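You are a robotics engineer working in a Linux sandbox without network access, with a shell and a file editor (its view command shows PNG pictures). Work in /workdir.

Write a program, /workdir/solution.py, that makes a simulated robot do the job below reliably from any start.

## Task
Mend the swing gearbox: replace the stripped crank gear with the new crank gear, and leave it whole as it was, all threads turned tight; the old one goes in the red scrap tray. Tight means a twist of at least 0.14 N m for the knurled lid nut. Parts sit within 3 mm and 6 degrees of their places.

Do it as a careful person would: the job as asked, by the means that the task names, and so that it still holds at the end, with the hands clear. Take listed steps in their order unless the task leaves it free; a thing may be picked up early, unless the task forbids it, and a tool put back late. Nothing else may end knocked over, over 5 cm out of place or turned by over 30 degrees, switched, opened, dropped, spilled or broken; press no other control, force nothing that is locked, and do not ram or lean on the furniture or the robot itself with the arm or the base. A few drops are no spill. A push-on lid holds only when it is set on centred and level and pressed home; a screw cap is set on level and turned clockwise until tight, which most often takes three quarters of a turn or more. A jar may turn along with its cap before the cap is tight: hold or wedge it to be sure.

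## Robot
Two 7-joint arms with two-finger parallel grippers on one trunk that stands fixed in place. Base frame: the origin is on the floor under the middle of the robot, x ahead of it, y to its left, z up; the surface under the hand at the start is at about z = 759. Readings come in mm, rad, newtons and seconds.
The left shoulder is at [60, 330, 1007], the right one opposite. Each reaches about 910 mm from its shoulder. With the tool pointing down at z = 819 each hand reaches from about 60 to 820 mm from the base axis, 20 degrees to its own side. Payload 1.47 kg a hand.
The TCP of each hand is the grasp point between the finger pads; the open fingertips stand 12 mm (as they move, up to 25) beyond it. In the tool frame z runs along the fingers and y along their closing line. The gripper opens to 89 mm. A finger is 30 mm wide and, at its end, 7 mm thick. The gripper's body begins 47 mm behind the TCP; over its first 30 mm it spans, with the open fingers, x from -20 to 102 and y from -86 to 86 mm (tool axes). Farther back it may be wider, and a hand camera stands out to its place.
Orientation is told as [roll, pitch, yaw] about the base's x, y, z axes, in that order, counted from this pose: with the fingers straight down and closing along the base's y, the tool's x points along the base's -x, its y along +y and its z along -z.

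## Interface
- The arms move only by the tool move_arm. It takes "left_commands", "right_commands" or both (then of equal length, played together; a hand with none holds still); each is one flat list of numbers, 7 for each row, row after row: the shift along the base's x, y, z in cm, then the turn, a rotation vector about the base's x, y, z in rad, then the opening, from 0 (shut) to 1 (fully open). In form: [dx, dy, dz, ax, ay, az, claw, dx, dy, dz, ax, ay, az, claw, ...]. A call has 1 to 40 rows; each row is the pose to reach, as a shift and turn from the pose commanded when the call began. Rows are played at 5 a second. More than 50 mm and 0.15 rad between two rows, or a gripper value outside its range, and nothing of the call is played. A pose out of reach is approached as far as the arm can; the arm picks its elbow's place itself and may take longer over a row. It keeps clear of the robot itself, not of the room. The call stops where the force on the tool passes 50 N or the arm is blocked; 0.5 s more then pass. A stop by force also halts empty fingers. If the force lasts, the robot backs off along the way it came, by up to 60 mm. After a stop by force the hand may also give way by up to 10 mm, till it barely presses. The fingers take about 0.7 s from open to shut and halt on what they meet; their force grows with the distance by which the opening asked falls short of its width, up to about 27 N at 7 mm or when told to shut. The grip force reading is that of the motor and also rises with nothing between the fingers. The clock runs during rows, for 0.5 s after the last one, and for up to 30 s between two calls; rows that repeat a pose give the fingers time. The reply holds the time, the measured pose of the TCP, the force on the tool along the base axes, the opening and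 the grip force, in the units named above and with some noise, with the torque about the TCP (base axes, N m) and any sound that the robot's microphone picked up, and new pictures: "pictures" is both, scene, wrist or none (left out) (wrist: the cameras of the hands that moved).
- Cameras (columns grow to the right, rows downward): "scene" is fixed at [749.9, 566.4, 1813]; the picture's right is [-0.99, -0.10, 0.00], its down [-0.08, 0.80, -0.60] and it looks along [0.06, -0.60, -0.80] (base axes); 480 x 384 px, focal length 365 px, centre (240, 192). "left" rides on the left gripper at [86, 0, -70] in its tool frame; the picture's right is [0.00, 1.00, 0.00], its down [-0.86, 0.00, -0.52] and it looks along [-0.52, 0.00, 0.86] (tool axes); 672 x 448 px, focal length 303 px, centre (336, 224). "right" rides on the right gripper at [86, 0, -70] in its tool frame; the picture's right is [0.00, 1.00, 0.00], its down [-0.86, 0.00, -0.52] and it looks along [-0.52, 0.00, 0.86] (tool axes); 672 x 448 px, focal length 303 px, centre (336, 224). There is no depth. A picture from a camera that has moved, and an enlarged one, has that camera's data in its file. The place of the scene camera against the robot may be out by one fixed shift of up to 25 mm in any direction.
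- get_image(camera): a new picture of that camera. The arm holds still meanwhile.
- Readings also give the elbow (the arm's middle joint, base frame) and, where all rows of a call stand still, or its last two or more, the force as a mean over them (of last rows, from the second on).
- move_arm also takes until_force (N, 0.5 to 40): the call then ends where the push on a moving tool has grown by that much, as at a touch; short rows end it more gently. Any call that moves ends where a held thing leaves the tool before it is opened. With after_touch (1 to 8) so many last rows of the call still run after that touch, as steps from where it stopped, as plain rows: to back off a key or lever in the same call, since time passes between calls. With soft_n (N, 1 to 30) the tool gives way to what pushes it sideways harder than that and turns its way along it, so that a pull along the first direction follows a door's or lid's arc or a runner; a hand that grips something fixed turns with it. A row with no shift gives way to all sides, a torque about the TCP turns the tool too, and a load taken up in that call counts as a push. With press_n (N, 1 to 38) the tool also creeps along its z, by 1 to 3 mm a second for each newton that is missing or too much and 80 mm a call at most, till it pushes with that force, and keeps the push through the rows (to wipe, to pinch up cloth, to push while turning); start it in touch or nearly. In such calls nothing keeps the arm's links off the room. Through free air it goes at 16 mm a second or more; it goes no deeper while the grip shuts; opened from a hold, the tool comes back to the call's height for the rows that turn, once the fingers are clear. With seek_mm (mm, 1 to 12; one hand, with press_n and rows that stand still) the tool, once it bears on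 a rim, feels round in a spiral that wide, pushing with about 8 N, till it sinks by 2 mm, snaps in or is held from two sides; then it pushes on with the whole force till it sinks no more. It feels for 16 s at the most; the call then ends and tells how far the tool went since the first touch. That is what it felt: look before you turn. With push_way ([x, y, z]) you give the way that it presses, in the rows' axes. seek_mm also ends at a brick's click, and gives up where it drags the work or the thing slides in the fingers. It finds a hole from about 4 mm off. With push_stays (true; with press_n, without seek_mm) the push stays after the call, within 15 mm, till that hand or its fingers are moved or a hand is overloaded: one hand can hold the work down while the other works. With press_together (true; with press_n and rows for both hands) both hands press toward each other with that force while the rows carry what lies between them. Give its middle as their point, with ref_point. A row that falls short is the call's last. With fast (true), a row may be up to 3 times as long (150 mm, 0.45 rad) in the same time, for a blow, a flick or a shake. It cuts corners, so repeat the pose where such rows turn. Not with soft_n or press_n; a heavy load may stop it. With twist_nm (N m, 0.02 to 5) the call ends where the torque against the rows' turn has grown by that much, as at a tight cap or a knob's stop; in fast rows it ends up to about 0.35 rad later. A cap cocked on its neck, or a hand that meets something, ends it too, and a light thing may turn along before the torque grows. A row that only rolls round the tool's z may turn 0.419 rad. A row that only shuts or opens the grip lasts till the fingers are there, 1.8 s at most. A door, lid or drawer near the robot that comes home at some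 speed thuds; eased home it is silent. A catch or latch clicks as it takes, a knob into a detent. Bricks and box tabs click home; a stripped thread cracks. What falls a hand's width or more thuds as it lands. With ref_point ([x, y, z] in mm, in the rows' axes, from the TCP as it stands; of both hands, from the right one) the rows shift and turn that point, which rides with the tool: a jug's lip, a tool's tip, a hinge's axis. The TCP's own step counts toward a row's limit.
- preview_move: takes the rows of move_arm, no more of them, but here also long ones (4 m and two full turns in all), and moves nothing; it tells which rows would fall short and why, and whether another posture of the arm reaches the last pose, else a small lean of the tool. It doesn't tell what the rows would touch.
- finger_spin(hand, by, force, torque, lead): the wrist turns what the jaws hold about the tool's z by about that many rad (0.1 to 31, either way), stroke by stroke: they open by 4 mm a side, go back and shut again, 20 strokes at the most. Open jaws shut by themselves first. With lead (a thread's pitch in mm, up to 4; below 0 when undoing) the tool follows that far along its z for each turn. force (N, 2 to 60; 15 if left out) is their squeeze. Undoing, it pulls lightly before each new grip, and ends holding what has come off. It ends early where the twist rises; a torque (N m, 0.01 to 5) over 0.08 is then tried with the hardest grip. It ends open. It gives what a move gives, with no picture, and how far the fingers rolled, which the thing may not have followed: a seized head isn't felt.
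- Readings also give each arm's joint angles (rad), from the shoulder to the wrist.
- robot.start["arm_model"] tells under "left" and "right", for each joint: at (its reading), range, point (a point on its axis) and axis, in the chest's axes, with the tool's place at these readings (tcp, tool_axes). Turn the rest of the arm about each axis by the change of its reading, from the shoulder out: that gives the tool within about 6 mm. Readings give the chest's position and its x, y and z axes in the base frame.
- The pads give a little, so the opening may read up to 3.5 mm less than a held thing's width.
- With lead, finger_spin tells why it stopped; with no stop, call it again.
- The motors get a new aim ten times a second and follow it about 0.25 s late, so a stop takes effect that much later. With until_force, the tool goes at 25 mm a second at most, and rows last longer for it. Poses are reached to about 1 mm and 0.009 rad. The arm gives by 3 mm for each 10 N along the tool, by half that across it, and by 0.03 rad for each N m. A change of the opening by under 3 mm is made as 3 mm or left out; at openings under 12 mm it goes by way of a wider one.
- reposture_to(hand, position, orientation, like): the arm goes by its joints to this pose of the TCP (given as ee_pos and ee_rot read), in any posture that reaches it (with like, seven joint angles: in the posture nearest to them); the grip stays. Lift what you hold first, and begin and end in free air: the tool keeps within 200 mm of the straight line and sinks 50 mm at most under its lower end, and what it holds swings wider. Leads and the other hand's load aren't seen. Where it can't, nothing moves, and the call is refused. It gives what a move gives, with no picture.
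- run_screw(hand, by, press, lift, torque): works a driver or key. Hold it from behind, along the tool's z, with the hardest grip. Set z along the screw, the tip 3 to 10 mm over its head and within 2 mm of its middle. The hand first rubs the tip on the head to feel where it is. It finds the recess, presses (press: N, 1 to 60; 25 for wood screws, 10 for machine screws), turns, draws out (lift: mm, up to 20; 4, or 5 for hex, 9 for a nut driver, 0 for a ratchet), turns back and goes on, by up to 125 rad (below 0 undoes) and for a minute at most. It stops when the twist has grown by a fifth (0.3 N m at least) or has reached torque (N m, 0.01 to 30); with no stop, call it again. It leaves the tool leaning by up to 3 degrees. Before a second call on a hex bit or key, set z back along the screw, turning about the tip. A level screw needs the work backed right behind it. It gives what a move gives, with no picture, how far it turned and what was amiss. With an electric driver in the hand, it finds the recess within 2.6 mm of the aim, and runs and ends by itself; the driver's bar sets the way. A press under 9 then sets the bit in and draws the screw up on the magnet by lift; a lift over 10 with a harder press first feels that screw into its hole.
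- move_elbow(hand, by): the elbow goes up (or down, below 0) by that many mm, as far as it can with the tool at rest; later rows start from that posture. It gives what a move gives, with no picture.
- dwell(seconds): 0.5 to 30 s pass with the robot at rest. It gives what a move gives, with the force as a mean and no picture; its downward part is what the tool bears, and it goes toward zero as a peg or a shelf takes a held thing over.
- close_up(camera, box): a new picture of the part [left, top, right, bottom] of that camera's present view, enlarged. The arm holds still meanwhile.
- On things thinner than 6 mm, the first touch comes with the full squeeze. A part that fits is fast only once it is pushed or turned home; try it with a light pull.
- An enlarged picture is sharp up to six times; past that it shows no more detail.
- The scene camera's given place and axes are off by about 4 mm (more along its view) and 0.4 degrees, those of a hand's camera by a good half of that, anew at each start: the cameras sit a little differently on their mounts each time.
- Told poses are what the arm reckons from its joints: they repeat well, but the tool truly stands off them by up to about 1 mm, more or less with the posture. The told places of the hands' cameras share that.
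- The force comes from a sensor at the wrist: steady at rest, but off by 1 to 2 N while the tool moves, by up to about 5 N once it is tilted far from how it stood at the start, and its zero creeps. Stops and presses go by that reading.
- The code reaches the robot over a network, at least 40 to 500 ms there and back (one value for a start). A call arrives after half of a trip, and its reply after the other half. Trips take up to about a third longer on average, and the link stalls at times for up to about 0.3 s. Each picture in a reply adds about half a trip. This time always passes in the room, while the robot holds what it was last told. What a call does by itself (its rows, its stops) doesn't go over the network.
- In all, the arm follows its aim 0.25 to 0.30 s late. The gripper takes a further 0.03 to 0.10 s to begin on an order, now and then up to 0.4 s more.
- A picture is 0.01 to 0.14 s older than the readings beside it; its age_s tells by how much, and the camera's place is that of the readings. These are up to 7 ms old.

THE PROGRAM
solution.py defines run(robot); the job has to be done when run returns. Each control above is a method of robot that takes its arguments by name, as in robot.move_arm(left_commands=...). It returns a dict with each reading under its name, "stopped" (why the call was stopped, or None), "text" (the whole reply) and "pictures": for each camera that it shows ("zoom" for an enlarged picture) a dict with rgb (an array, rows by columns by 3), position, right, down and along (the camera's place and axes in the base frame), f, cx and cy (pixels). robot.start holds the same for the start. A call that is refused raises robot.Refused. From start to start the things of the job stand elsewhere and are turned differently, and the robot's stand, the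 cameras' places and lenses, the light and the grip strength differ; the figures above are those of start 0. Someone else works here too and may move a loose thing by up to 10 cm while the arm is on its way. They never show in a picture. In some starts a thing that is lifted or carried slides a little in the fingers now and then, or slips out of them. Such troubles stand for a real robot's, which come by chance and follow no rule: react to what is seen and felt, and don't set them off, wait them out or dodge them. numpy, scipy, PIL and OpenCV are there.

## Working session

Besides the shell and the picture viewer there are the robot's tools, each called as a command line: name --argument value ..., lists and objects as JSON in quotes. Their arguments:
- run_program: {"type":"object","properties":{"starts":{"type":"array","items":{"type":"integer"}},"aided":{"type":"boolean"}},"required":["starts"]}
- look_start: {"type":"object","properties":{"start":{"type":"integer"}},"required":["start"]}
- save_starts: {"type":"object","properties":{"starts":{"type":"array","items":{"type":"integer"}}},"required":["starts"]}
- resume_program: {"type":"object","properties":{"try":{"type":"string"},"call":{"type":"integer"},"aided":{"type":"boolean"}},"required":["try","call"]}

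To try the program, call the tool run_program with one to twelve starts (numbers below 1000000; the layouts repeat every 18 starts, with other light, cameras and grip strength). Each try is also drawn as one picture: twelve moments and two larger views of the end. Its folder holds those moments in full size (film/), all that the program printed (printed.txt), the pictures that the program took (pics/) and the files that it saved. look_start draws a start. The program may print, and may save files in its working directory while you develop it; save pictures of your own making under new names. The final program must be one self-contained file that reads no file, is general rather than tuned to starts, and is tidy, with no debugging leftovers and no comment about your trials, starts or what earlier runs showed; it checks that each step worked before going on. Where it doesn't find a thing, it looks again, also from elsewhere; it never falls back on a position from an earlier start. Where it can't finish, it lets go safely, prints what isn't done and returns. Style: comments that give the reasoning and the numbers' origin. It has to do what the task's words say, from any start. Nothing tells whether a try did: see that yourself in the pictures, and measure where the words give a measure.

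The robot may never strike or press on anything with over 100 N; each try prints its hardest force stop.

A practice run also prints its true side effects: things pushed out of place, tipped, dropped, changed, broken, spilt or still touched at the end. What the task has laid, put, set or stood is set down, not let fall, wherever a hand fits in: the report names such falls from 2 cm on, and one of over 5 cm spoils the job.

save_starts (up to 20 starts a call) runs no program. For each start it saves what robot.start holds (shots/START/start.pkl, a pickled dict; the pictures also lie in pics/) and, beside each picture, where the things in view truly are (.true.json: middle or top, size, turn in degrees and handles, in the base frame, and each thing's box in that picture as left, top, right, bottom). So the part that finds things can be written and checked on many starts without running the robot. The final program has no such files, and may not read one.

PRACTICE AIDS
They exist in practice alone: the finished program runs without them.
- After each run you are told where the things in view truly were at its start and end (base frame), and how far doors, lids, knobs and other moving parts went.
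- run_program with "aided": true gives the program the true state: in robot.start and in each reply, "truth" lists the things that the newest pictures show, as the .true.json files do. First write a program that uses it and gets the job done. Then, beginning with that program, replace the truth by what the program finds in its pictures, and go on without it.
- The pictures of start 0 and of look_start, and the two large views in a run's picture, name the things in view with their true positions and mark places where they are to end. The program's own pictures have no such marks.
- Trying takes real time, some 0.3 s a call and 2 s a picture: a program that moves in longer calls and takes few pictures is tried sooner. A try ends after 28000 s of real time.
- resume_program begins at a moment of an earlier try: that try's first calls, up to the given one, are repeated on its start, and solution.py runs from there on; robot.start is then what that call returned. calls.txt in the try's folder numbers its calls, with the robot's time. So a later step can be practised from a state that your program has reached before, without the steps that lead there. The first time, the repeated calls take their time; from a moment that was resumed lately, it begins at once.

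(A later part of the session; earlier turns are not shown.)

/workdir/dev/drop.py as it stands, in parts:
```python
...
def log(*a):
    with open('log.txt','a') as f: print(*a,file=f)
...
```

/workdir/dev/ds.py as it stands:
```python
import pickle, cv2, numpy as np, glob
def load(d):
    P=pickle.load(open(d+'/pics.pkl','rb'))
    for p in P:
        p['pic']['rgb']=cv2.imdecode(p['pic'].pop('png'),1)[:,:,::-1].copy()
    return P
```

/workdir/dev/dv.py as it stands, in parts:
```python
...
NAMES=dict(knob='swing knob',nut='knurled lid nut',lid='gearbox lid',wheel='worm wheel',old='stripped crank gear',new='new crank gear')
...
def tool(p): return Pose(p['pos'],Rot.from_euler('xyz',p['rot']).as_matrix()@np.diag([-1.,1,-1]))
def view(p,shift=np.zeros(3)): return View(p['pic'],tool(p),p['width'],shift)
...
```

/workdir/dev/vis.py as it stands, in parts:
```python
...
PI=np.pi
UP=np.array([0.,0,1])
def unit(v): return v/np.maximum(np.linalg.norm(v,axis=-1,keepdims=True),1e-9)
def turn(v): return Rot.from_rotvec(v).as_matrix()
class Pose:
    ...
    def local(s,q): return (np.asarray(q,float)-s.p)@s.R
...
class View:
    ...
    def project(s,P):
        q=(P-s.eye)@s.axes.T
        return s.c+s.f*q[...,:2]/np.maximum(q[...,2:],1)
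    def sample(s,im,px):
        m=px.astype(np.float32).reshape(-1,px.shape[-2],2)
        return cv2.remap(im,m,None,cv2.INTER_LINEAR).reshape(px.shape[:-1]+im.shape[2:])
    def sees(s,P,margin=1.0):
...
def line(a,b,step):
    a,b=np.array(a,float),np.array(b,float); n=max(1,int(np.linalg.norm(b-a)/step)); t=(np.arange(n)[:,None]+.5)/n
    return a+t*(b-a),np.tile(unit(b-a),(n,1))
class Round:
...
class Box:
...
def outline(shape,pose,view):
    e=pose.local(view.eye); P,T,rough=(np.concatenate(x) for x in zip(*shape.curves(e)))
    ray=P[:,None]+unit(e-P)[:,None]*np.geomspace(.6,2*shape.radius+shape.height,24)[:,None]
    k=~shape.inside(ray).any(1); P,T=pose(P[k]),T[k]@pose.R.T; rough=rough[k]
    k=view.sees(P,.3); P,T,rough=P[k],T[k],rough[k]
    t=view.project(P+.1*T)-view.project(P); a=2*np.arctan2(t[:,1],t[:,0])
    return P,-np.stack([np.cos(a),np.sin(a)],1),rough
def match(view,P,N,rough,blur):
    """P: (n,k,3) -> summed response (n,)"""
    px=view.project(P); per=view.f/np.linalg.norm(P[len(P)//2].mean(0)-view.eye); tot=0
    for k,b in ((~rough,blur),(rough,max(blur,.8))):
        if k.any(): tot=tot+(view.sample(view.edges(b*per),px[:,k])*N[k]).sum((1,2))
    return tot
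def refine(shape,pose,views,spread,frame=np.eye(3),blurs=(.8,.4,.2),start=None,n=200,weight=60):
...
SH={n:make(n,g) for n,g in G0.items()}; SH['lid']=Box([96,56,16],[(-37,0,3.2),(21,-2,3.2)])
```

View /workdir/v/a.png

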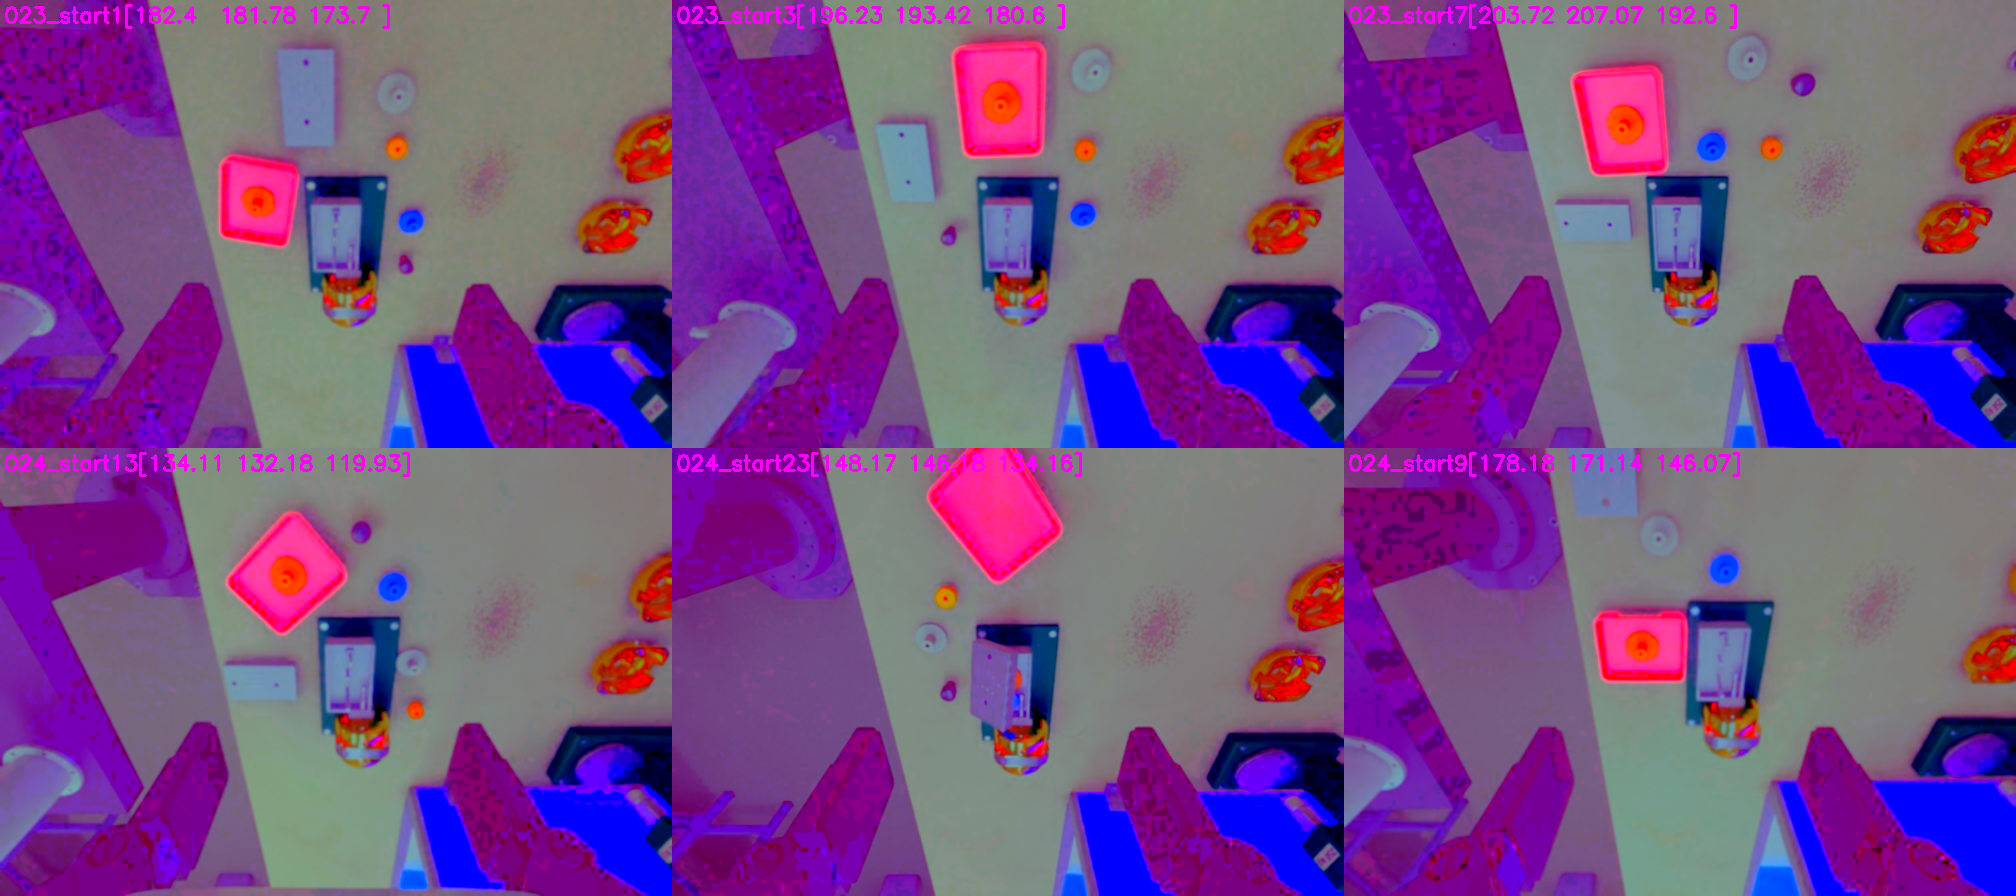

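```bash
cd /workdir && cat >> dev/vis.py <<'E'
class Jaws:
    radius=55; height=0
    def inside(s,q): return np.zeros(q.shape[:-1],bool)
    def curves(s,eye):
        E=[line((13,53.65,11.2),(13,53.65,-3.8),1),line((13,53,12.16),(13,48.6,12.16),.4),line((9,44.4,9.48),(-10,44.4,9.48),2),line((-13.93,44.4,8),(-13.93,44.4,-22),2),line((10,56.96,-7),(10,56.96,-26),2)]
        return [(P*m,T*m,np.zeros(len(P),bool)) for m in ([1,1,1],[1,-1,1]) for P,T in E]
def grid(*axes): return np.stack(np.meshgrid(*axes,indexing='ij'),-1).reshape(-1,len(axes))
def peaks(points,score,apart,count):
    score=score.copy(); out=[]
    for _ in range(count):
        i=np.argmax(score)
        if not np.isfinite(score[i]): break
        out.append(i); score[np.linalg.norm(points-points[i],axis=1)<apart]=-np.inf
    return out
def calibrate(pic,tool):
    v=View(pic); J=Jaws(); P,N,r=outline(J,tool,v)
    O=grid(np.arange(-6,6.1,.75),np.arange(-6,6.1,.75),np.arange(-16,16.1,1.6))@v.axes
    sc=match(v,P+O[:,None],N,r,1.)
    q,s=max((refine(J,Pose(tool.p+O[i],tool.R),[v],[2,2,2,0,0,0],blurs=(.6,.35)) for i in peaks(O,sc,3,3)),key=lambda x:x[1])
    return -tool.local(q.p),s
COLOURS=dict(bench=((-.05,0,0),(.25,.012,.018)),knob=((-1.2,-.02,.05),(.35,.05,.06)),nut=((-.35,.17,-.6),(.45,.07,.18)),
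 lid=((-.1,-.033,.085),(.35,.02,.025)),wheel=((-.7,-.32,.5),(.45,.13,.15)),old=((-.7,.24,-.34),(.35,.05,.08)),new=((0,-.017,.04),(.22,.012,.015)),
 plate=((-.8,-.24,-.02),(.4,.07,.04)),tray=((-.75,.75,.04),(.45,.2,.09)))
def bench_colour(rgb):
    L=np.log(cv2.blur(rgb,(5,5))[::4,::4].reshape(-1,3)+6.); L=L[L.mean(1)>np.percentile(L.mean(1),60)]; C=L[:,[0,2]]-L[:,1:2]
    c=np.median(C,0)
    for r in (.08,.04,.03,.02): k=np.abs(C-c).max(1)<r; c=C[k].mean(0) if k.any() else c
    return np.median(L[k],0)
def chances(view):
    if 'c' not in view.maps:
        L=np.log(cv2.GaussianBlur(view.rgb.astype(np.float32),(0,0),max(1,view.f/500))+6)-view.white.astype(np.float32)
        F=np.dstack([L.mean(2),L[...,0]-L[...,1],L[...,2]-L[...,1]])
        like={n:((1+(((F-np.float32(m))/np.float32(s))**2).sum(2)/8)**-5.5/np.prod(s)).astype(np.float32) for n,(m,s) in COLOURS.items()}
        tot=sum(like.values())+8; view.maps['c']={n:l/tot for n,l in like.items()}
    return view.maps['c']
def blobs(name,views,centre,z0,reach=260,count=5):
    sh=SH[name]; r=dict(lid=32,knob=10,nut=10,wheel=13,old=15,new=15)[name]
    a=np.arange(-reach,reach+1,r/3); P=grid(a+centre[0],a+centre[1],z0+np.arange(12,105,r*.7)); tot=0; seen=0; low=np.ones(len(P))
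    for v in views:
        p=chances(v)[name]; px=r*v.f/np.linalg.norm(centre-v.eye)
        m=cv2.GaussianBlur(p,(0,0),.5*px)-cv2.GaussianBlur(p,(0,0),1.6*px)
        k=v.sees(P,3); s=np.concatenate([v.sample(m,v.project(Q)[None])[0] for Q in np.array_split(P,len(P)//30000+1)])
        tot=tot+s*k; seen=seen+k
    sc=tot/np.maximum(seen,1)*(1-.25*(seen<2))-.0008*(P[:,2]-z0)
    return [(P[i],sc[i]) for i in peaks(P*[1,1,.3],sc,2*r,count)]
def silhouette(shape,pose,view):
    mid=UP*shape.height/2; d=unit(pose.local(view.eye)-mid); x=unit(np.cross(d,[.6,.8,.01])); R=np.hypot(shape.radius,shape.height/2)
    a=np.linspace(-1.2*R,1.2*R,17); P=mid+grid(a,a)@np.array([x,np.cross(d,x)])
    inside=shape.solid(P[:,None]+np.linspace(-R,R,21)[:,None]*d).any(1)
    ring=(cv2.dilate(inside.reshape(17,17).astype(np.uint8),np.ones((3,3))).ravel()>0)&~inside
    k=inside|ring; return pose(P[k]),(inside/max(inside.sum(),1)-ring/max(ring.sum(),1))[k]
Round.solid=Round.inside
Box.solid=lambda s,q:(np.abs(q-[0,0,s.height/2])<s.size/2).all(-1)
def rate(name,pose,views,offsets,blur):
    sh=SH[name]; e=c=0; n=0
    for v in views:
        P,N,r=outline(sh,pose,v)
        if len(P): e=e+match(v,P+offsets[:,None],N,r,blur); n+=len(P)
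        P,w=silhouette(sh,pose,v); c=c+v.sample(chances(v)[name],v.project(P+offsets[:,None]))@w
    return e/max(n,1),c/len(views)
def sphere(n):
    z=np.linspace(1,-1,n); a=2.39996*np.arange(n); t=np.arccos(z)
    return turn(np.stack([np.cos(a),np.sin(a),0*a],1)*t[:,None])
def recognise(name,views,centre,keep=8):
    sh=SH[name]; lid=name=='lid'; u=3.5 if lid else 1.3
    Rs=sphere(70 if lid else 200)
    if lid: Rs=np.array([R@turn(UP*a) for R in Rs for a in np.arange(12)*PI/12])
    a=np.arange(-2,2.1)*1.5*u; O=grid(a,a,a*1.3); mid=UP*sh.height/2; found=[]
    best=[max((sum(rate(name,Pose(centre-R@mid,R),views,np.zeros((1,3)),2*u))[0],),) for R in Rs] if False else None
    for R in Rs:
        q=Pose(centre-R@mid,R); e,c=rate(name,q,views,O,u); i=np.argmax(e+c); found.append((e[i]+c[i],Pose(q.p+O[i],R)))
    feat=np.array([np.r_[q.R[:,2],np.outer(q.R[:,0],q.R[:,0]).ravel()*lid] for _,q in found]); out=[]
    for i in peaks(feat,np.array([s for s,_ in found]),.45,keep):
        q=found[i][1]; q,s=refine(sh,q,views,[3*u,3*u,3*u,.3,.3,.3*lid],q.R,blurs=(1.2*u,.6*u,.3*u))
        out.append((s+rate(name,q,views,np.zeros((1,3)),1)[1][0],q))
    q=max(out,key=lambda x:x[0])[1]
    q,s=max((refine(sh,q*Pose([0,0,0],turn(UP*a)),views,[2,2,2,.1,.1,.1*lid],q.R,blurs=(.6,.3,.2)) for a in ([0,PI] if lid else [0])),key=lambda x:x[1])
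    return q,s,rate(name,q,views,np.zeros((1,3)),1)[1][0],sorted([o[0] for o in out])[::-1][:3]
E
cat >> dev/dv.py <<'E'
def setup(d):
    P=load(d); C=[p for p in P if p['tag']=='survey']
    shift,s=calibrate(dict(C[0]['pic'],rgb=np.max([p['pic']['rgb'] for p in C],0)),tool(C[0])); white=bench_colour(C[0]['pic']['rgb'])
    def vw(p): v=view(p,shift); v.white=white; return v
    return P,vw,shift,s,white
def tr(p,n):
    o=[o for o in p['truth'] if o['name']==NAMES[n]]; return o[0] if o else None
E
cat > /tmp/m.py <<'E'
import sys,time; sys.path.insert(0,'dev')
from dv import *
for d in sorted(glob.glob('runs/025_*')):
    P,vw,shift,s,white=setup(d); print(d,shift,round(s,2),np.exp(white)-6)
    for n in NAMES:
        W=[p for p in P if p['tag']=='fell_'+n]; L=[p for p in P if p['tag']=='lying_'+n]
        if not L or not tr(L[0],n): continue
        o=tr(L[0],n); c=np.array(o['centre']); G=np.array(tr(P[2],'lid')['centre'])-[0,0,64]; t=time.time()
        B=blobs(n,[vw(p) for p in W],G,759); e=[np.linalg.norm((b-c)[:2]) for b,_ in B]; k=int(np.argmin(e)); t1=time.time()-t
        V=[vw(p) for p in L]; B2=blobs(n,V,B[k][0],759,30,1)
        q,s,col,alt=recognise(n,V,B2[0][0])
        print(' %5s tilt %3d rank %d'%(n,o['tilt'],k),(B[k][0]-c).round(0),np.array([b[1] for b in B[:3]]),(B2[0][0]-c).round(0),'-> tilt %3d'%np.degrees(q.tilt),(q(UP*SH[n].height/2)-c).round(1),'s %.2f col %.2f'%(s,col),'%.1f %.1f'%(t1,time.time()-t-t1),flush=True)
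E
time python /tmp/m.py
```

```text
runs/025_start21 [-0.45 -0.12  2.82] 1.41 [180. 177. 158.]
  knob tilt   0 rank 0 [ 6. -0.  4.] [0.52 0.36 0.34] [ 2. -0.  4.] -> tilt   0 [ 0.4 -1.1 -1.9] s 0.64 col 0.51 0.7 3.6
   nut tilt 180 rank 0 [1. 7. 2.] [0.34 0.29 0.12] [-2.  4.  2.] -> tilt 178 [-0.6 -0.3 -1.4] s 0.66 col 0.38 0.6 4.1
   lid tilt 180 rank 0 [ 6. -3.  4.] [0.53 0.37 0.3 ] [  8. -12.   4.] -> tilt   1 [ 1.1 -0.8 -8.2] s 0.76 col 0.70 0.3 13.0
   old tilt  15 rank 0 [ 1.  3. 16.] [0.4  0.35 0.1 ] [-4. -7. -5.] -> tilt  14 [ 0.3 -1.4  0.7] s 0.71 col 0.38 0.4 5.5
   new tilt   0 rank 0 [-4.  9. -1.] [0.31 0.27 0.14] [-4. -6. -1.] -> tilt   1 [ 0.3 -1.2  0.7] s 0.72 col 0.66 0.4 5.2
runs/025_start32 [-0.72 -0.83 -2.44] 1.39 [202. 201. 185.]
  knob tilt  92 rank 0 [2. 6. 7.] [0.52 0.37 0.31] [2. 6. 7.] -> tilt  90 [ 0.1 -0.5  2.5] s 0.50 col 0.54 0.7 3.9
   nut tilt 153 rank 0 [1. 4. 5.] [0.3  0.26 0.23] [ 5. -3. -2.] -> tilt 152 [0.3 0.2 1. ] s 0.47 col 0.30 0.7 4.3
   lid tilt   0 rank 0 [ -3. -24.   4.] [0.53 0.37 0.3 ] [ -1. -12.   4.] -> tilt   0 [-1.9 -0.6 -2.5] s 0.70 col 0.75 0.3 12.5
 wheel tilt 126 rank 0 [-0.  6.  8.] [0.4  0.23 0.17] [ 0. -7. -1.] -> tilt 128 [-1.3 -0.4  1.5] s 0.60 col 0.39 0.4 5.7
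   old tilt 121 rank 0 [ 1. -9. -5.] [0.12 0.09 0.08] [ 1. -9.  6.] -> tilt 118 [-2.5  0.2  3.2] s 0.72 col 0.14 0.4 5.2
   new tilt   0 rank 0 [ 8. -3. -1.] [0.37 0.26 0.15] [-7. -3. -1.] -> tilt   4 [-0.1 -0.8  1.7] s 0.63 col 0.56 0.3 5.3
runs/025_start34 [ 6.23  4.07 -1.58] 1.35 [184. 180. 165.]
  knob tilt   0 rank 0 [  4.  -6. -10.] [0.4  0.37 0.33] [ 1. -2. -3.] -> tilt   2 [ 1.4 -1.1  0. ] s 0.62 col 0.71 0.6 4.0
runs/025_start35 [-1.43  1.57 -1.89] 1.36 [192. 184. 167.]
  knob tilt  92 rank 0 [-1.  3.  1.] [0.57 0.35 0.27] [-1. -0.  1.] -> tilt  92 [-0.  -1.1 -0.7] s 0.78 col 0.75 0.7 3.9
   nut tilt 154 rank 0 [-2.  0.  5.] [0.32 0.26 0.15] [-2.  0.  5.] -> tilt 152 [-0.2 -1.3 -1.2] s 0.72 col 0.18 0.6 4.2
   lid tilt  25 rank 0 [  9.   1. -11.] [0.38 0.3  0.24] [-11. -18. -11.] -> tilt 155 [-0.7 -0.5  0.2] s 0.91 col 0.65 0.2 12.6
 wheel tilt   0 rank 0 [ 1. -7. -9.] [0.52 0.4  0.27] [ 5. -3. -9.] -> tilt   1 [-0.7 -0.9 -0.3] s 1.02 col 0.61 0.4 4.9
   old tilt   0 rank 0 [-11.  -2.  -1.] [0.43 0.31 0.15] [ 4. -7. -1.] -> tilt   1 [-0.3  0.1 -0.6] s 0.96 col 0.62 0.3 5.2
   new tilt   0 rank 0 [10. -6. -1.] [0.41 0.27 0.22] [ 5. -6. -1.] -> tilt   0 [-0.2 -0.1 -0.3] s 1.00 col 0.59 0.3 4.9
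runs/025_start38 [-1.91  2.31 -0.62] 1.29 [184. 169. 141.]
  knob tilt  42 rank 0 [ 2.  1. 11.] [0.49 0.39 0.37] [-2. -3.  4.] -> tilt  42 [ 0.5 -1.  -0.7] s 0.73 col 0.33 0.7 3.9
   nut tilt 180 rank 0 [1. 7. 2.] [0.33 0.28 0.13] [-2.  4.  2.] -> tilt   0 [ 1.  -0.5 -7.9] s 0.85 col 0.28 0.7 4.3
   lid tilt 180 rank 0 [ 4. -5.  4.] [0.53 0.38 0.27] [ 6. -3.  4.] -> tilt 179 [ 1.2 -0.9 -0.2] s 0.93 col 0.69 0.3 13.6
   old tilt   0 rank 0 [ 8.  8. -1.] [0.38 0.32 0.19] [-2. -7. -1.] -> tilt   1 [ 1.4 -0.9  0. ] s 1.01 col 0.62 0.3 5.5
   new tilt   0 rank 0 [-4. 11. -1.] [0.37 0.26 0.16] [-4. -4. -1.] -> tilt   0 [ 0.8 -0.5  0. ] s 1.00 col 0.65 0.3 5.8
runs/025_start39 [ 0.82 -1.99 -3.01] 1.41 [213. 203. 175.]
  knob tilt 104 rank 0 [ 5. -0. -1.] [0.55 0.37 0.29] [ 8. -0. -1.] -> tilt 107 [0.9 0.  1.7] s 0.59 col 0.49 0.7 4.6
   nut tilt 180 rank 0 [ 4. -6.  2.] [0.4  0.36 0.32] [-2.  4.  2.] -> tilt 179 [ 0.8 -0.3  0.9] s 0.69 col 0.28 0.8 4.3
   lid tilt   0 rank 1 [10. 25.  4.] [0.41 0.39 0.29] [ 2. -5.  4.] -> tilt   2 [ 1.  -0.6  0.9] s 0.87 col 0.79 0.3 13.7
 wheel tilt   0 rank 0 [-1.  4. -1.] [0.52 0.25 0.17] [ 4. -4. -1.] -> tilt   0 [0.4 0.2 0.5] s 0.99 col 0.65 0.5 5.5
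   old tilt   0 rank 0 [ 8. -4. -5.] [0.36 0.3  0.09] [-2. -9. -5.] -> tilt   1 [ 1.  -0.1  1.2] s 0.86 col 0.61 0.4 5.1
   new tilt   0 rank 0 [-5. 10. -1.] [0.3  0.21 0.15] [10.  0. -1.] -> tilt   0 [ 0.6 -0.   2. ] s 0.84 col 0.47 0.3 4.7
runs/025_start41 [-2.23  0.9   1.89] 1.38 [159. 160. 148.]
  knob tilt  75 rank 0 [-0.  1.  2.] [0.42 0.37 0.3 ] [3. 1. 2.] -> tilt  74 [-0.3  1.6  3.2] s 0.78 col 0.66 0.8 3.4
   nut tilt  55 rank 0 [-6.  2.  9.] [0.4  0.2  0.19] [-3. -1.  2.] -> tilt  55 [-0.7  1.4  3.1] s 0.70 col 0.63 0.6 4.1
   lid tilt   0 rank 0 [  2. -16.   4.] [0.4  0.29 0.26] [ 4. -3.  4.] -> tilt 178 [-0.6  0.4  1.4] s 0.76 col 0.79 0.2 13.4
 wheel tilt   0 rank 0 [ 4.  0. -1.] [0.37 0.32 0.06] [ 0. -4. -1.] -> tilt   0 [-0.6  0.8  2.3] s 1.18 col 0.72 0.6 5.4
   old tilt   0 rank 0 [ -1. -12.  -1.] [0.38 0.29 0.24] [ 4. -2. -1.] -> tilt   1 [-0.5  1.1  2.5] s 1.07 col 0.67 0.4 5.8
   new tilt   0 rank 0 [-9.  2. -1.] [0.41 0.3  0.21] [ 6. -3. -1.] -> tilt   0 [-0.6  0.9  2.7] s 0.95 col 0.72 0.4 5.8
runs/025_start46 [3.38 1.78 0.15] 1.35 [195. 183. 162.]
  knob tilt  74 rank 0 [-1.  5.  2.] [0.57 0.33 0.29] [-1.  5.  2.] -> tilt  71 [-0.5  0.2 -1.6] s 0.90 col 0.72 0.7 3.7
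   nut tilt 155 rank 0 [-4.  2.  5.] [0.33 0.28 0.2 ] [-4.  2. -2.] -> tilt 154 [ 0.3  0.2 -3. ] s 0.79 col 0.26 0.8 4.4
   lid tilt  23 rank 0 [ -2.  -3. -20.] [0.43 0.28 0.26] [ -0.  -1. -20.] -> tilt 157 [-0.3 -0.3 -2.3] s 0.84 col 0.71 0.3 12.1
 wheel tilt 136 rank 3 [  3.  13. -45.] [0.22 0.14 0.12] [ -5. -13.  -9.] -> tilt 135 [-1.  -0.5 -1. ] s 0.81 col 0.27 0.4 5.2
real	4m24.494s
user	4m27.514s
sys	0m0.892s
```

```bash
cd /workdir; ls; ls dev; wc -l dev/*.py; cat dev/vis.py
```

```text
dev
pics
runs
shots
solution.py
start0
v
aided.py
aided2.py
cal.pkl
cal2.pkl
drop.py
ds.py
dv.py
e1.py
ev.py
lib0.py
mont.py
vis.py
  150 dev/aided.py
  185 dev/aided2.py
  197 dev/drop.py
    6 dev/ds.py
   30 dev/dv.py
   45 dev/e1.py
   13 dev/ev.py
   54 dev/lib0.py
   14 dev/mont.py
  210 dev/vis.py
  904 total
import numpy as np, cv2
from scipy.spatial.transform import Rotation as Rot
PI=np.pi
UP=np.array([0.,0,1])
def unit(v): return v/np.maximum(np.linalg.norm(v,axis=-1,keepdims=True),1e-9)
def turn(v): return Rot.from_rotvec(v).as_matrix()
class Pose:
    def __init__(s,p,R=np.eye(3)): s.p,s.R=np.array(p,float),R
    def __call__(s,q): return np.asarray(q,float)@s.R.T+s.p
    def local(s,q): return (np.asarray(q,float)-s.p)@s.R
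    def __mul__(s,o): return Pose(s(o.p),s.R@o.R)
    def inv(s): return Pose(-s.p@s.R,s.R.T)
    @property
    def tilt(s): return np.arccos(np.clip(s.R[2,2],-1,1))
def tip(w): return np.interp(w,[0,12,30,40,56,66,89],[24.3,25.3,25.1,24.1,22,19.8,12.3])
def finger_boxes(w):
    h,t=w/2,tip(w)
    return np.array([[[-14,h,t-50],[14,h+9,t]],[[-10,h,t-50],[10,h+12.5,t-18]],[[-15,h,t-58],[15,h+20,t-39]],[[-15,h,-60],[15,h+42,t-52]]])
class View:
    def __init__(s,pic,tool=None,width=None,shift=np.zeros(3)):
        s.rgb=pic['rgb']; s.tool,s.width=tool,width
        s.eye=np.array(pic['position'],float)+(0 if tool is None else tool.R@shift)
        s.axes=np.array([pic['right'],pic['down'],pic['along']],float)
        s.f=pic['f']; s.c=np.array([pic['cx'],pic['cy']])-0.5; s.maps={}
    def project(s,P):
        q=(P-s.eye)@s.axes.T
        return s.c+s.f*q[...,:2]/np.maximum(q[...,2:],1)
    def sample(s,im,px):
        m=px.astype(np.float32).reshape(-1,px.shape[-2],2)
        return cv2.remap(im,m,None,cv2.INTER_LINEAR).reshape(px.shape[:-1]+im.shape[2:])
    def sees(s,P,margin=1.0):
        px=s.project(P); h,w=s.rgb.shape[:2]
        ok=(px>2).all(-1)&(px<[w-3,h-3]).all(-1)
        if s.width is None: return ok
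        e=s.tool.local(s.eye); d=s.tool.local(P)-e; d=d*np.where(d[...,1:2]<0,[1,-1,1],1)+1e-6
        for lo,hi in finger_boxes(s.width):
            a,b=(lo-margin-e)/d,(hi+margin-e)/d
            ok&=np.minimum(a,b).max(-1)>np.minimum(np.maximum(a,b).min(-1),1)
        return ok
    def edges(s,sigma):
        k=max(0,round(2*np.log2(max(sigma,.1))))
        if k not in s.maps:
            sg=2**(k/2); L=np.log(s.rgb.astype(np.float32)+12)@np.array([[.33,1.4,-.8],[.34,-1.4,-.8],[.33,0,1.6]],np.float32)
            L=cv2.GaussianBlur(L,(0,0),sg); gx,gy=(cv2.Sobel(L,-1,*d)*(sg/8) for d in ((1,0),(0,1)))
            xx,yy,xy=(gx*gx).sum(2),(gy*gy).sum(2),(gx*gy).sum(2)
            e=.5*(xx+yy)+.5*cv2.GaussianBlur(xx+yy,(0,0),2.5*sg)+TAU**2
            s.maps[k]=np.dstack([xx-yy,2*xy])/e[...,None]
        return s.maps[k]
TAU=0.015
def circle(r,z,step,c=(0,0)):
    a=np.linspace(0,2*PI,max(10,int(2*PI*r/step)),endpoint=False); x,y=np.cos(a),np.sin(a)
    return np.stack([c[0]+r*x,c[1]+r*y,z+0*x],1),np.stack([-y,x,0*x],1)
def line(a,b,step):
    a,b=np.array(a,float),np.array(b,float); n=max(1,int(np.linalg.norm(b-a)/step)); t=(np.arange(n)[:,None]+.5)/n
    return a+t*(b-a),np.tile(unit(b-a),(n,1))
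class Round:
    step=1.2
    def __init__(s,profile,rims,teeth=()):
        s.profile=np.array(profile,float); s.rims=rims; s.teeth=teeth; s.height=s.profile[-1,1]; s.radius=s.profile[:,0].max()
    def inside(s,q):
        return np.hypot(q[...,0],q[...,1])<np.interp(q[...,2],s.profile[:,1]+1e-4*np.arange(len(s.profile)),s.profile[:,0],0,0)-.15
    def curves(s,eye):
        out=[circle(r,z,s.step*(1 if r>4 else .6))+(r,) for r,z in s.rims]
        er,ea=np.hypot(*eye[:2]),np.arctan2(eye[1],eye[0])
        ring=np.vstack([[0,0],s.profile,[0,s.height]]); before=None
        for (r0,z0),(r1,z1) in zip(ring,ring[1:]):
            half=np.arccos(np.clip((r0*(z1-z0)+(r1-r0)*(eye[2]-z0))/max(er*(z1-z0),1e-6),-1,1))
            if 0<half<PI:
                for a in (ea-half,ea+half):
                    x,y=np.cos(a),np.sin(a); out.append(line([r0*x,r0*y,z0],[r1*x,r1*y,z1],s.step)+(r0,))
            if r0>0 and (r0,z0) not in s.rims:
                P,T=circle(r0,z0,s.step); away=np.arccos(np.clip(P[:,:2]@eye[:2]/r0/max(er,1e-6),-1,1)); k=(away<half)!=(away<before)
                out.append((P[k],T[k],r0))
            before=half
        return [(P,T,np.full(len(P),r in s.teeth)) for P,T,r in out]
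class Box:
    step=3.
    def __init__(s,size,holes=()):
        s.size=np.array(size,float); s.holes=holes; s.height=size[2]; s.radius=np.hypot(*size[:2])/2
    def inside(s,q):
        q=np.abs(q-[0,0,s.height/2]), q[...,2]
        return (q[0]<s.size/2-.15).all(-1)&~((q[0][...,:2]<s.size[:2]/2-2.4).all(-1)&(q[1]<s.height-2.8))
    def curves(s,eye):
        signs=np.array([[1,1,0],[-1,1,0],[-1,-1,0],[1,-1,0]]); c=signs*s.size/2; h=s.height*UP
        out=[line(a,b,s.step) for p,q in zip(c,np.roll(c,1,0)) for a,b in ((p,q),(p+h,q+h),(p,p+h))]
        out+=[circle(r,s.height-(3 if eye[2]<0 else 0),1.5,(u,v)) for u,v,r in s.holes]
        return [(P,T,np.zeros(len(P),bool)) for P,T in out]
def outline(shape,pose,view):
    e=pose.local(view.eye); P,T,rough=(np.concatenate(x) for x in zip(*shape.curves(e)))
    ray=P[:,None]+unit(e-P)[:,None]*np.geomspace(.6,2*shape.radius+shape.height,24)[:,None]
    k=~shape.inside(ray).any(1); P,T=pose(P[k]),T[k]@pose.R.T; rough=rough[k]
    k=view.sees(P,.3); P,T,rough=P[k],T[k],rough[k]
    t=view.project(P+.1*T)-view.project(P); a=2*np.arctan2(t[:,1],t[:,0])
    return P,-np.stack([np.cos(a),np.sin(a)],1),rough
def match(view,P,N,rough,blur):
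    """P: (n,k,3) -> summed response (n,)"""
    px=view.project(P); per=view.f/np.linalg.norm(P[len(P)//2].mean(0)-view.eye); tot=0
    for k,b in ((~rough,blur),(rough,max(blur,.8))):
        if k.any(): tot=tot+(view.sample(view.edges(b*per),px[:,k])*N[k]).sum((1,2))
    return tot
def refine(shape,pose,views,spread,frame=np.eye(3),blurs=(.8,.4,.2),start=None,n=200,weight=60):
    spread=np.array(spread,float); free=spread>0; m=free.sum()
    mid=pose(UP*shape.height/2); rng=np.random.default_rng(0)
    def moves(x):
        d=np.zeros((len(x),6)); d[:,free]=x*spread[free]
        R=turn(d[:,3:]@frame.T); return R,mid+d[:,:3]@frame.T-R@mid
    x=np.zeros(m) if start is None else start; C=np.zeros((m,m)); size=np.array([1,1,1]+[.7*shape.radius+5]*3)[free]*spread[free]
    for i,blur in enumerate(blurs):
        R,t=moves(x[None]); now=Pose(t[0],R[0]); data=[]
        for v in views:
            P,N,r=outline(shape,now*pose,v)
            if len(P): data.append((v,now.local(P),N,r))
        count=sum(len(d[1]) for d in data)
        if count<20: return pose,0.
        C=C+np.diag(np.minimum(1.5*blur/size,1)**2)
        for j in range(5):
            X=x+rng.standard_normal((n,m))@np.linalg.cholesky(C).T; X[0]=x
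            R,t=moves(X)
            sc=sum(match(v,P@R.transpose(0,2,1)+t[:,None],N,r,blur) for v,P,N,r in data)/count
            best=np.argsort(-(weight*sc-.5*(X**2).sum(1)))[:n//10]; w=np.log(len(best)+1)-np.log(np.arange(len(best))+1); w/=w.sum()
            D=X[best]-x; C=(D.T*w)@D+1e-9*np.eye(m); x=w@X[best]
    R,t=moves(x[None]); return Pose(t[0],R[0])*pose,float(sc[best[0]])
def make(n,g):
    if n=='knob':
        rs,zs,zc,r,zt,r2,z2,r3=g; return Round([(rs,0),(rs,zs),(r,zc),(r,zt),(r2,z2),(r3,28)],[(rs,0),(2.7,0)])
    if n=='nut':
        rn,zn,r,rb,rk=g; return Round([(rn,0),(rn,zn),(rk,zn),(r,20)],[(rn,0),(rk,zn),(r,20),(rb,20),(rb,0)])
    if n=='wheel':
        rp,zp,rd,zd,rh,rb=g; return Round([(rp,0),(rp,zp),(rd,zp),(rd,zd),(rh,zd),(rh,26)],[(rp,0),(rd,zp),(rd,zd),(rh,zd),(rh,26),(rb,26),(rb,0)],(rp,rd))
    rd,zd,rh,rb=g; return Round([(rd,0),(rd,zd),(rh,zd),(rh,26)],[(rd,0),(rd,zd),(rh,zd),(rh,26),(rb,26),(rb,0)],(rd,))
G0=dict(knob=[7,12,15,11,25.4,9.9,27,3],nut=[6,7.5,10.75,2.95,11],wheel=[7,8,16.5,13.6,6.7,2.9],old=[19.9,5.8,6.8,2.9],new=[19.5,5.7,6.8,2.9])
SH={n:make(n,g) for n,g in G0.items()}; SH['lid']=Box([96,56,16],[(-37,0,3.2),(21,-2,3.2)])
class Jaws:
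    radius=55; height=0
    def inside(s,q): return np.zeros(q.shape[:-1],bool)
    def curves(s,eye):
        E=[line((13,53.65,11.2),(13,53.65,-3.8),1),line((13,53,12.16),(13,48.6,12.16),.4),line((9,44.4,9.48),(-10,44.4,9.48),2),line((-13.93,44.4,8),(-13.93,44.4,-22),2),line((10,56.96,-7),(10,56.96,-26),2)]
        return [(P*m,T*m,np.zeros(len(P),bool)) for m in ([1,1,1],[1,-1,1]) for P,T in E]
def grid(*axes): return np.stack(np.meshgrid(*axes,indexing='ij'),-1).reshape(-1,len(axes))
def peaks(points,score,apart,count):
    score=score.copy(); out=[]
    for _ in range(count):
        i=np.argmax(score)
        if not np.isfinite(score[i]): break
        out.append(i); score[np.linalg.norm(points-points[i],axis=1)<apart]=-np.inf
    return out
def calibrate(pic,tool):
    v=View(pic); J=Jaws(); P,N,r=outline(J,tool,v)
    O=grid(np.arange(-6,6.1,.75),np.arange(-6,6.1,.75),np.arange(-16,16.1,1.6))@v.axes
    sc=match(v,P+O[:,None],N,r,1.)
    q,s=max((refine(J,Pose(tool.p+O[i],tool.R),[v],[2,2,2,0,0,0],blurs=(.6,.35)) for i in peaks(O,sc,3,3)),key=lambda x:x[1])
    return -tool.local(q.p),s
COLOURS=dict(bench=((-.05,0,0),(.25,.012,.018)),knob=((-1.2,-.02,.05),(.35,.05,.06)),nut=((-.35,.17,-.6),(.45,.07,.18)),
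 lid=((-.1,-.033,.085),(.35,.02,.025)),wheel=((-.7,-.32,.5),(.45,.13,.15)),old=((-.7,.24,-.34),(.35,.05,.08)),new=((0,-.017,.04),(.22,.012,.015)),
 plate=((-.8,-.24,-.02),(.4,.07,.04)),tray=((-.75,.75,.04),(.45,.2,.09)))
def bench_colour(rgb):
    L=np.log(cv2.blur(rgb,(5,5))[::4,::4].reshape(-1,3)+6.); L=L[L.mean(1)>np.percentile(L.mean(1),60)]; C=L[:,[0,2]]-L[:,1:2]
    c=np.median(C,0)
    for r in (.08,.04,.03,.02): k=np.abs(C-c).max(1)<r; c=C[k].mean(0) if k.any() else c
    return np.median(L[k],0)
def chances(view):
    if 'c' not in view.maps:
        L=np.log(cv2.GaussianBlur(view.rgb.astype(np.float32),(0,0),max(1,view.f/500))+6)-view.white.astype(np.float32)
        F=np.dstack([L.mean(2),L[...,0]-L[...,1],L[...,2]-L[...,1]])
        like={n:((1+(((F-np.float32(m))/np.float32(s))**2).sum(2)/8)**-5.5/np.prod(s)).astype(np.float32) for n,(m,s) in COLOURS.items()}
        tot=sum(like.values())+8; view.maps['c']={n:l/tot for n,l in like.items()}
    return view.maps['c']
def blobs(name,views,centre,z0,reach=260,count=5):
    sh=SH[name]; r=dict(lid=32,knob=10,nut=10,wheel=13,old=15,new=15)[name]
    a=np.arange(-reach,reach+1,r/3); P=grid(a+centre[0],a+centre[1],z0+np.arange(12,105,r*.7)); tot=0; seen=0; low=np.ones(len(P))
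    for v in views:
        p=chances(v)[name]; px=r*v.f/np.linalg.norm(centre-v.eye)
        m=cv2.GaussianBlur(p,(0,0),.5*px)-cv2.GaussianBlur(p,(0,0),1.6*px)
        k=v.sees(P,3); s=np.concatenate([v.sample(m,v.project(Q)[None])[0] for Q in np.array_split(P,len(P)//30000+1)])
        tot=tot+s*k; seen=seen+k
    sc=tot/np.maximum(seen,1)*(1-.25*(seen<2))-.0008*(P[:,2]-z0)
    return [(P[i],sc[i]) for i in peaks(P*[1,1,.3],sc,2*r,count)]
def silhouette(shape,pose,view):
    mid=UP*shape.height/2; d=unit(pose.local(view.eye)-mid); x=unit(np.cross(d,[.6,.8,.01])); R=np.hypot(shape.radius,shape.height/2)
    a=np.linspace(-1.2*R,1.2*R,17); P=mid+grid(a,a)@np.array([x,np.cross(d,x)])
    inside=shape.solid(P[:,None]+np.linspace(-R,R,21)[:,None]*d).any(1)
    ring=(cv2.dilate(inside.reshape(17,17).astype(np.uint8),np.ones((3,3))).ravel()>0)&~inside
    k=inside|ring; return pose(P[k]),(inside/max(inside.sum(),1)-ring/max(ring.sum(),1))[k]
Round.solid=Round.inside
Box.solid=lambda s,q:(np.abs(q-[0,0,s.height/2])<s.size/2).all(-1)
def rate(name,pose,views,offsets,blur):
    sh=SH[name]; e=c=0; n=0
    for v in views:
        P,N,r=outline(sh,pose,v)
        if len(P): e=e+match(v,P+offsets[:,None],N,r,blur); n+=len(P)
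        P,w=silhouette(sh,pose,v); c=c+v.sample(chances(v)[name],v.project(P+offsets[:,None]))@w
    return e/max(n,1),c/len(views)
def sphere(n):
    z=np.linspace(1,-1,n); a=2.39996*np.arange(n); t=np.arccos(z)
    return turn(np.stack([np.cos(a),np.sin(a),0*a],1)*t[:,None])
def recognise(name,views,centre,keep=8):
    sh=SH[name]; lid=name=='lid'; u=3.5 if lid else 1.3
    Rs=sphere(70 if lid else 200)
    if lid: Rs=np.array([R@turn(UP*a) for R in Rs for a in np.arange(12)*PI/12])
    a=np.arange(-2,2.1)*1.5*u; O=grid(a,a,a*1.3); mid=UP*sh.height/2; found=[]
    best=[max((sum(rate(name,Pose(centre-R@mid,R),views,np.zeros((1,3)),2*u))[0],),) for R in Rs] if False else None
    for R in Rs:
        q=Pose(centre-R@mid,R); e,c=rate(name,q,views,O,u); i=np.argmax(e+c); found.append((e[i]+c[i],Pose(q.p+O[i],R)))
    feat=np.array([np.r_[q.R[:,2],np.outer(q.R[:,0],q.R[:,0]).ravel()*lid] for _,q in found]); out=[]
    for i in peaks(feat,np.array([s for s,_ in found]),.45,keep):
        q=found[i][1]; q,s=refine(sh,q,views,[3*u,3*u,3*u,.3,.3,.3*lid],q.R,blurs=(1.2*u,.6*u,.3*u))
        out.append((s+rate(name,q,views,np.zeros((1,3)),1)[1][0],q))
    q=max(out,key=lambda x:x[0])[1]
    q,s=max((refine(sh,q*Pose([0,0,0],turn(UP*a)),views,[2,2,2,.1,.1,.1*lid],q.R,blurs=(.6,.3,.2)) for a in ([0,PI] if lid else [0])),key=lambda x:x[1])
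    return q,s,rate(name,q,views,np.zeros((1,3)),1)[1][0],sorted([o[0] for o in out])[::-1][:3]
```

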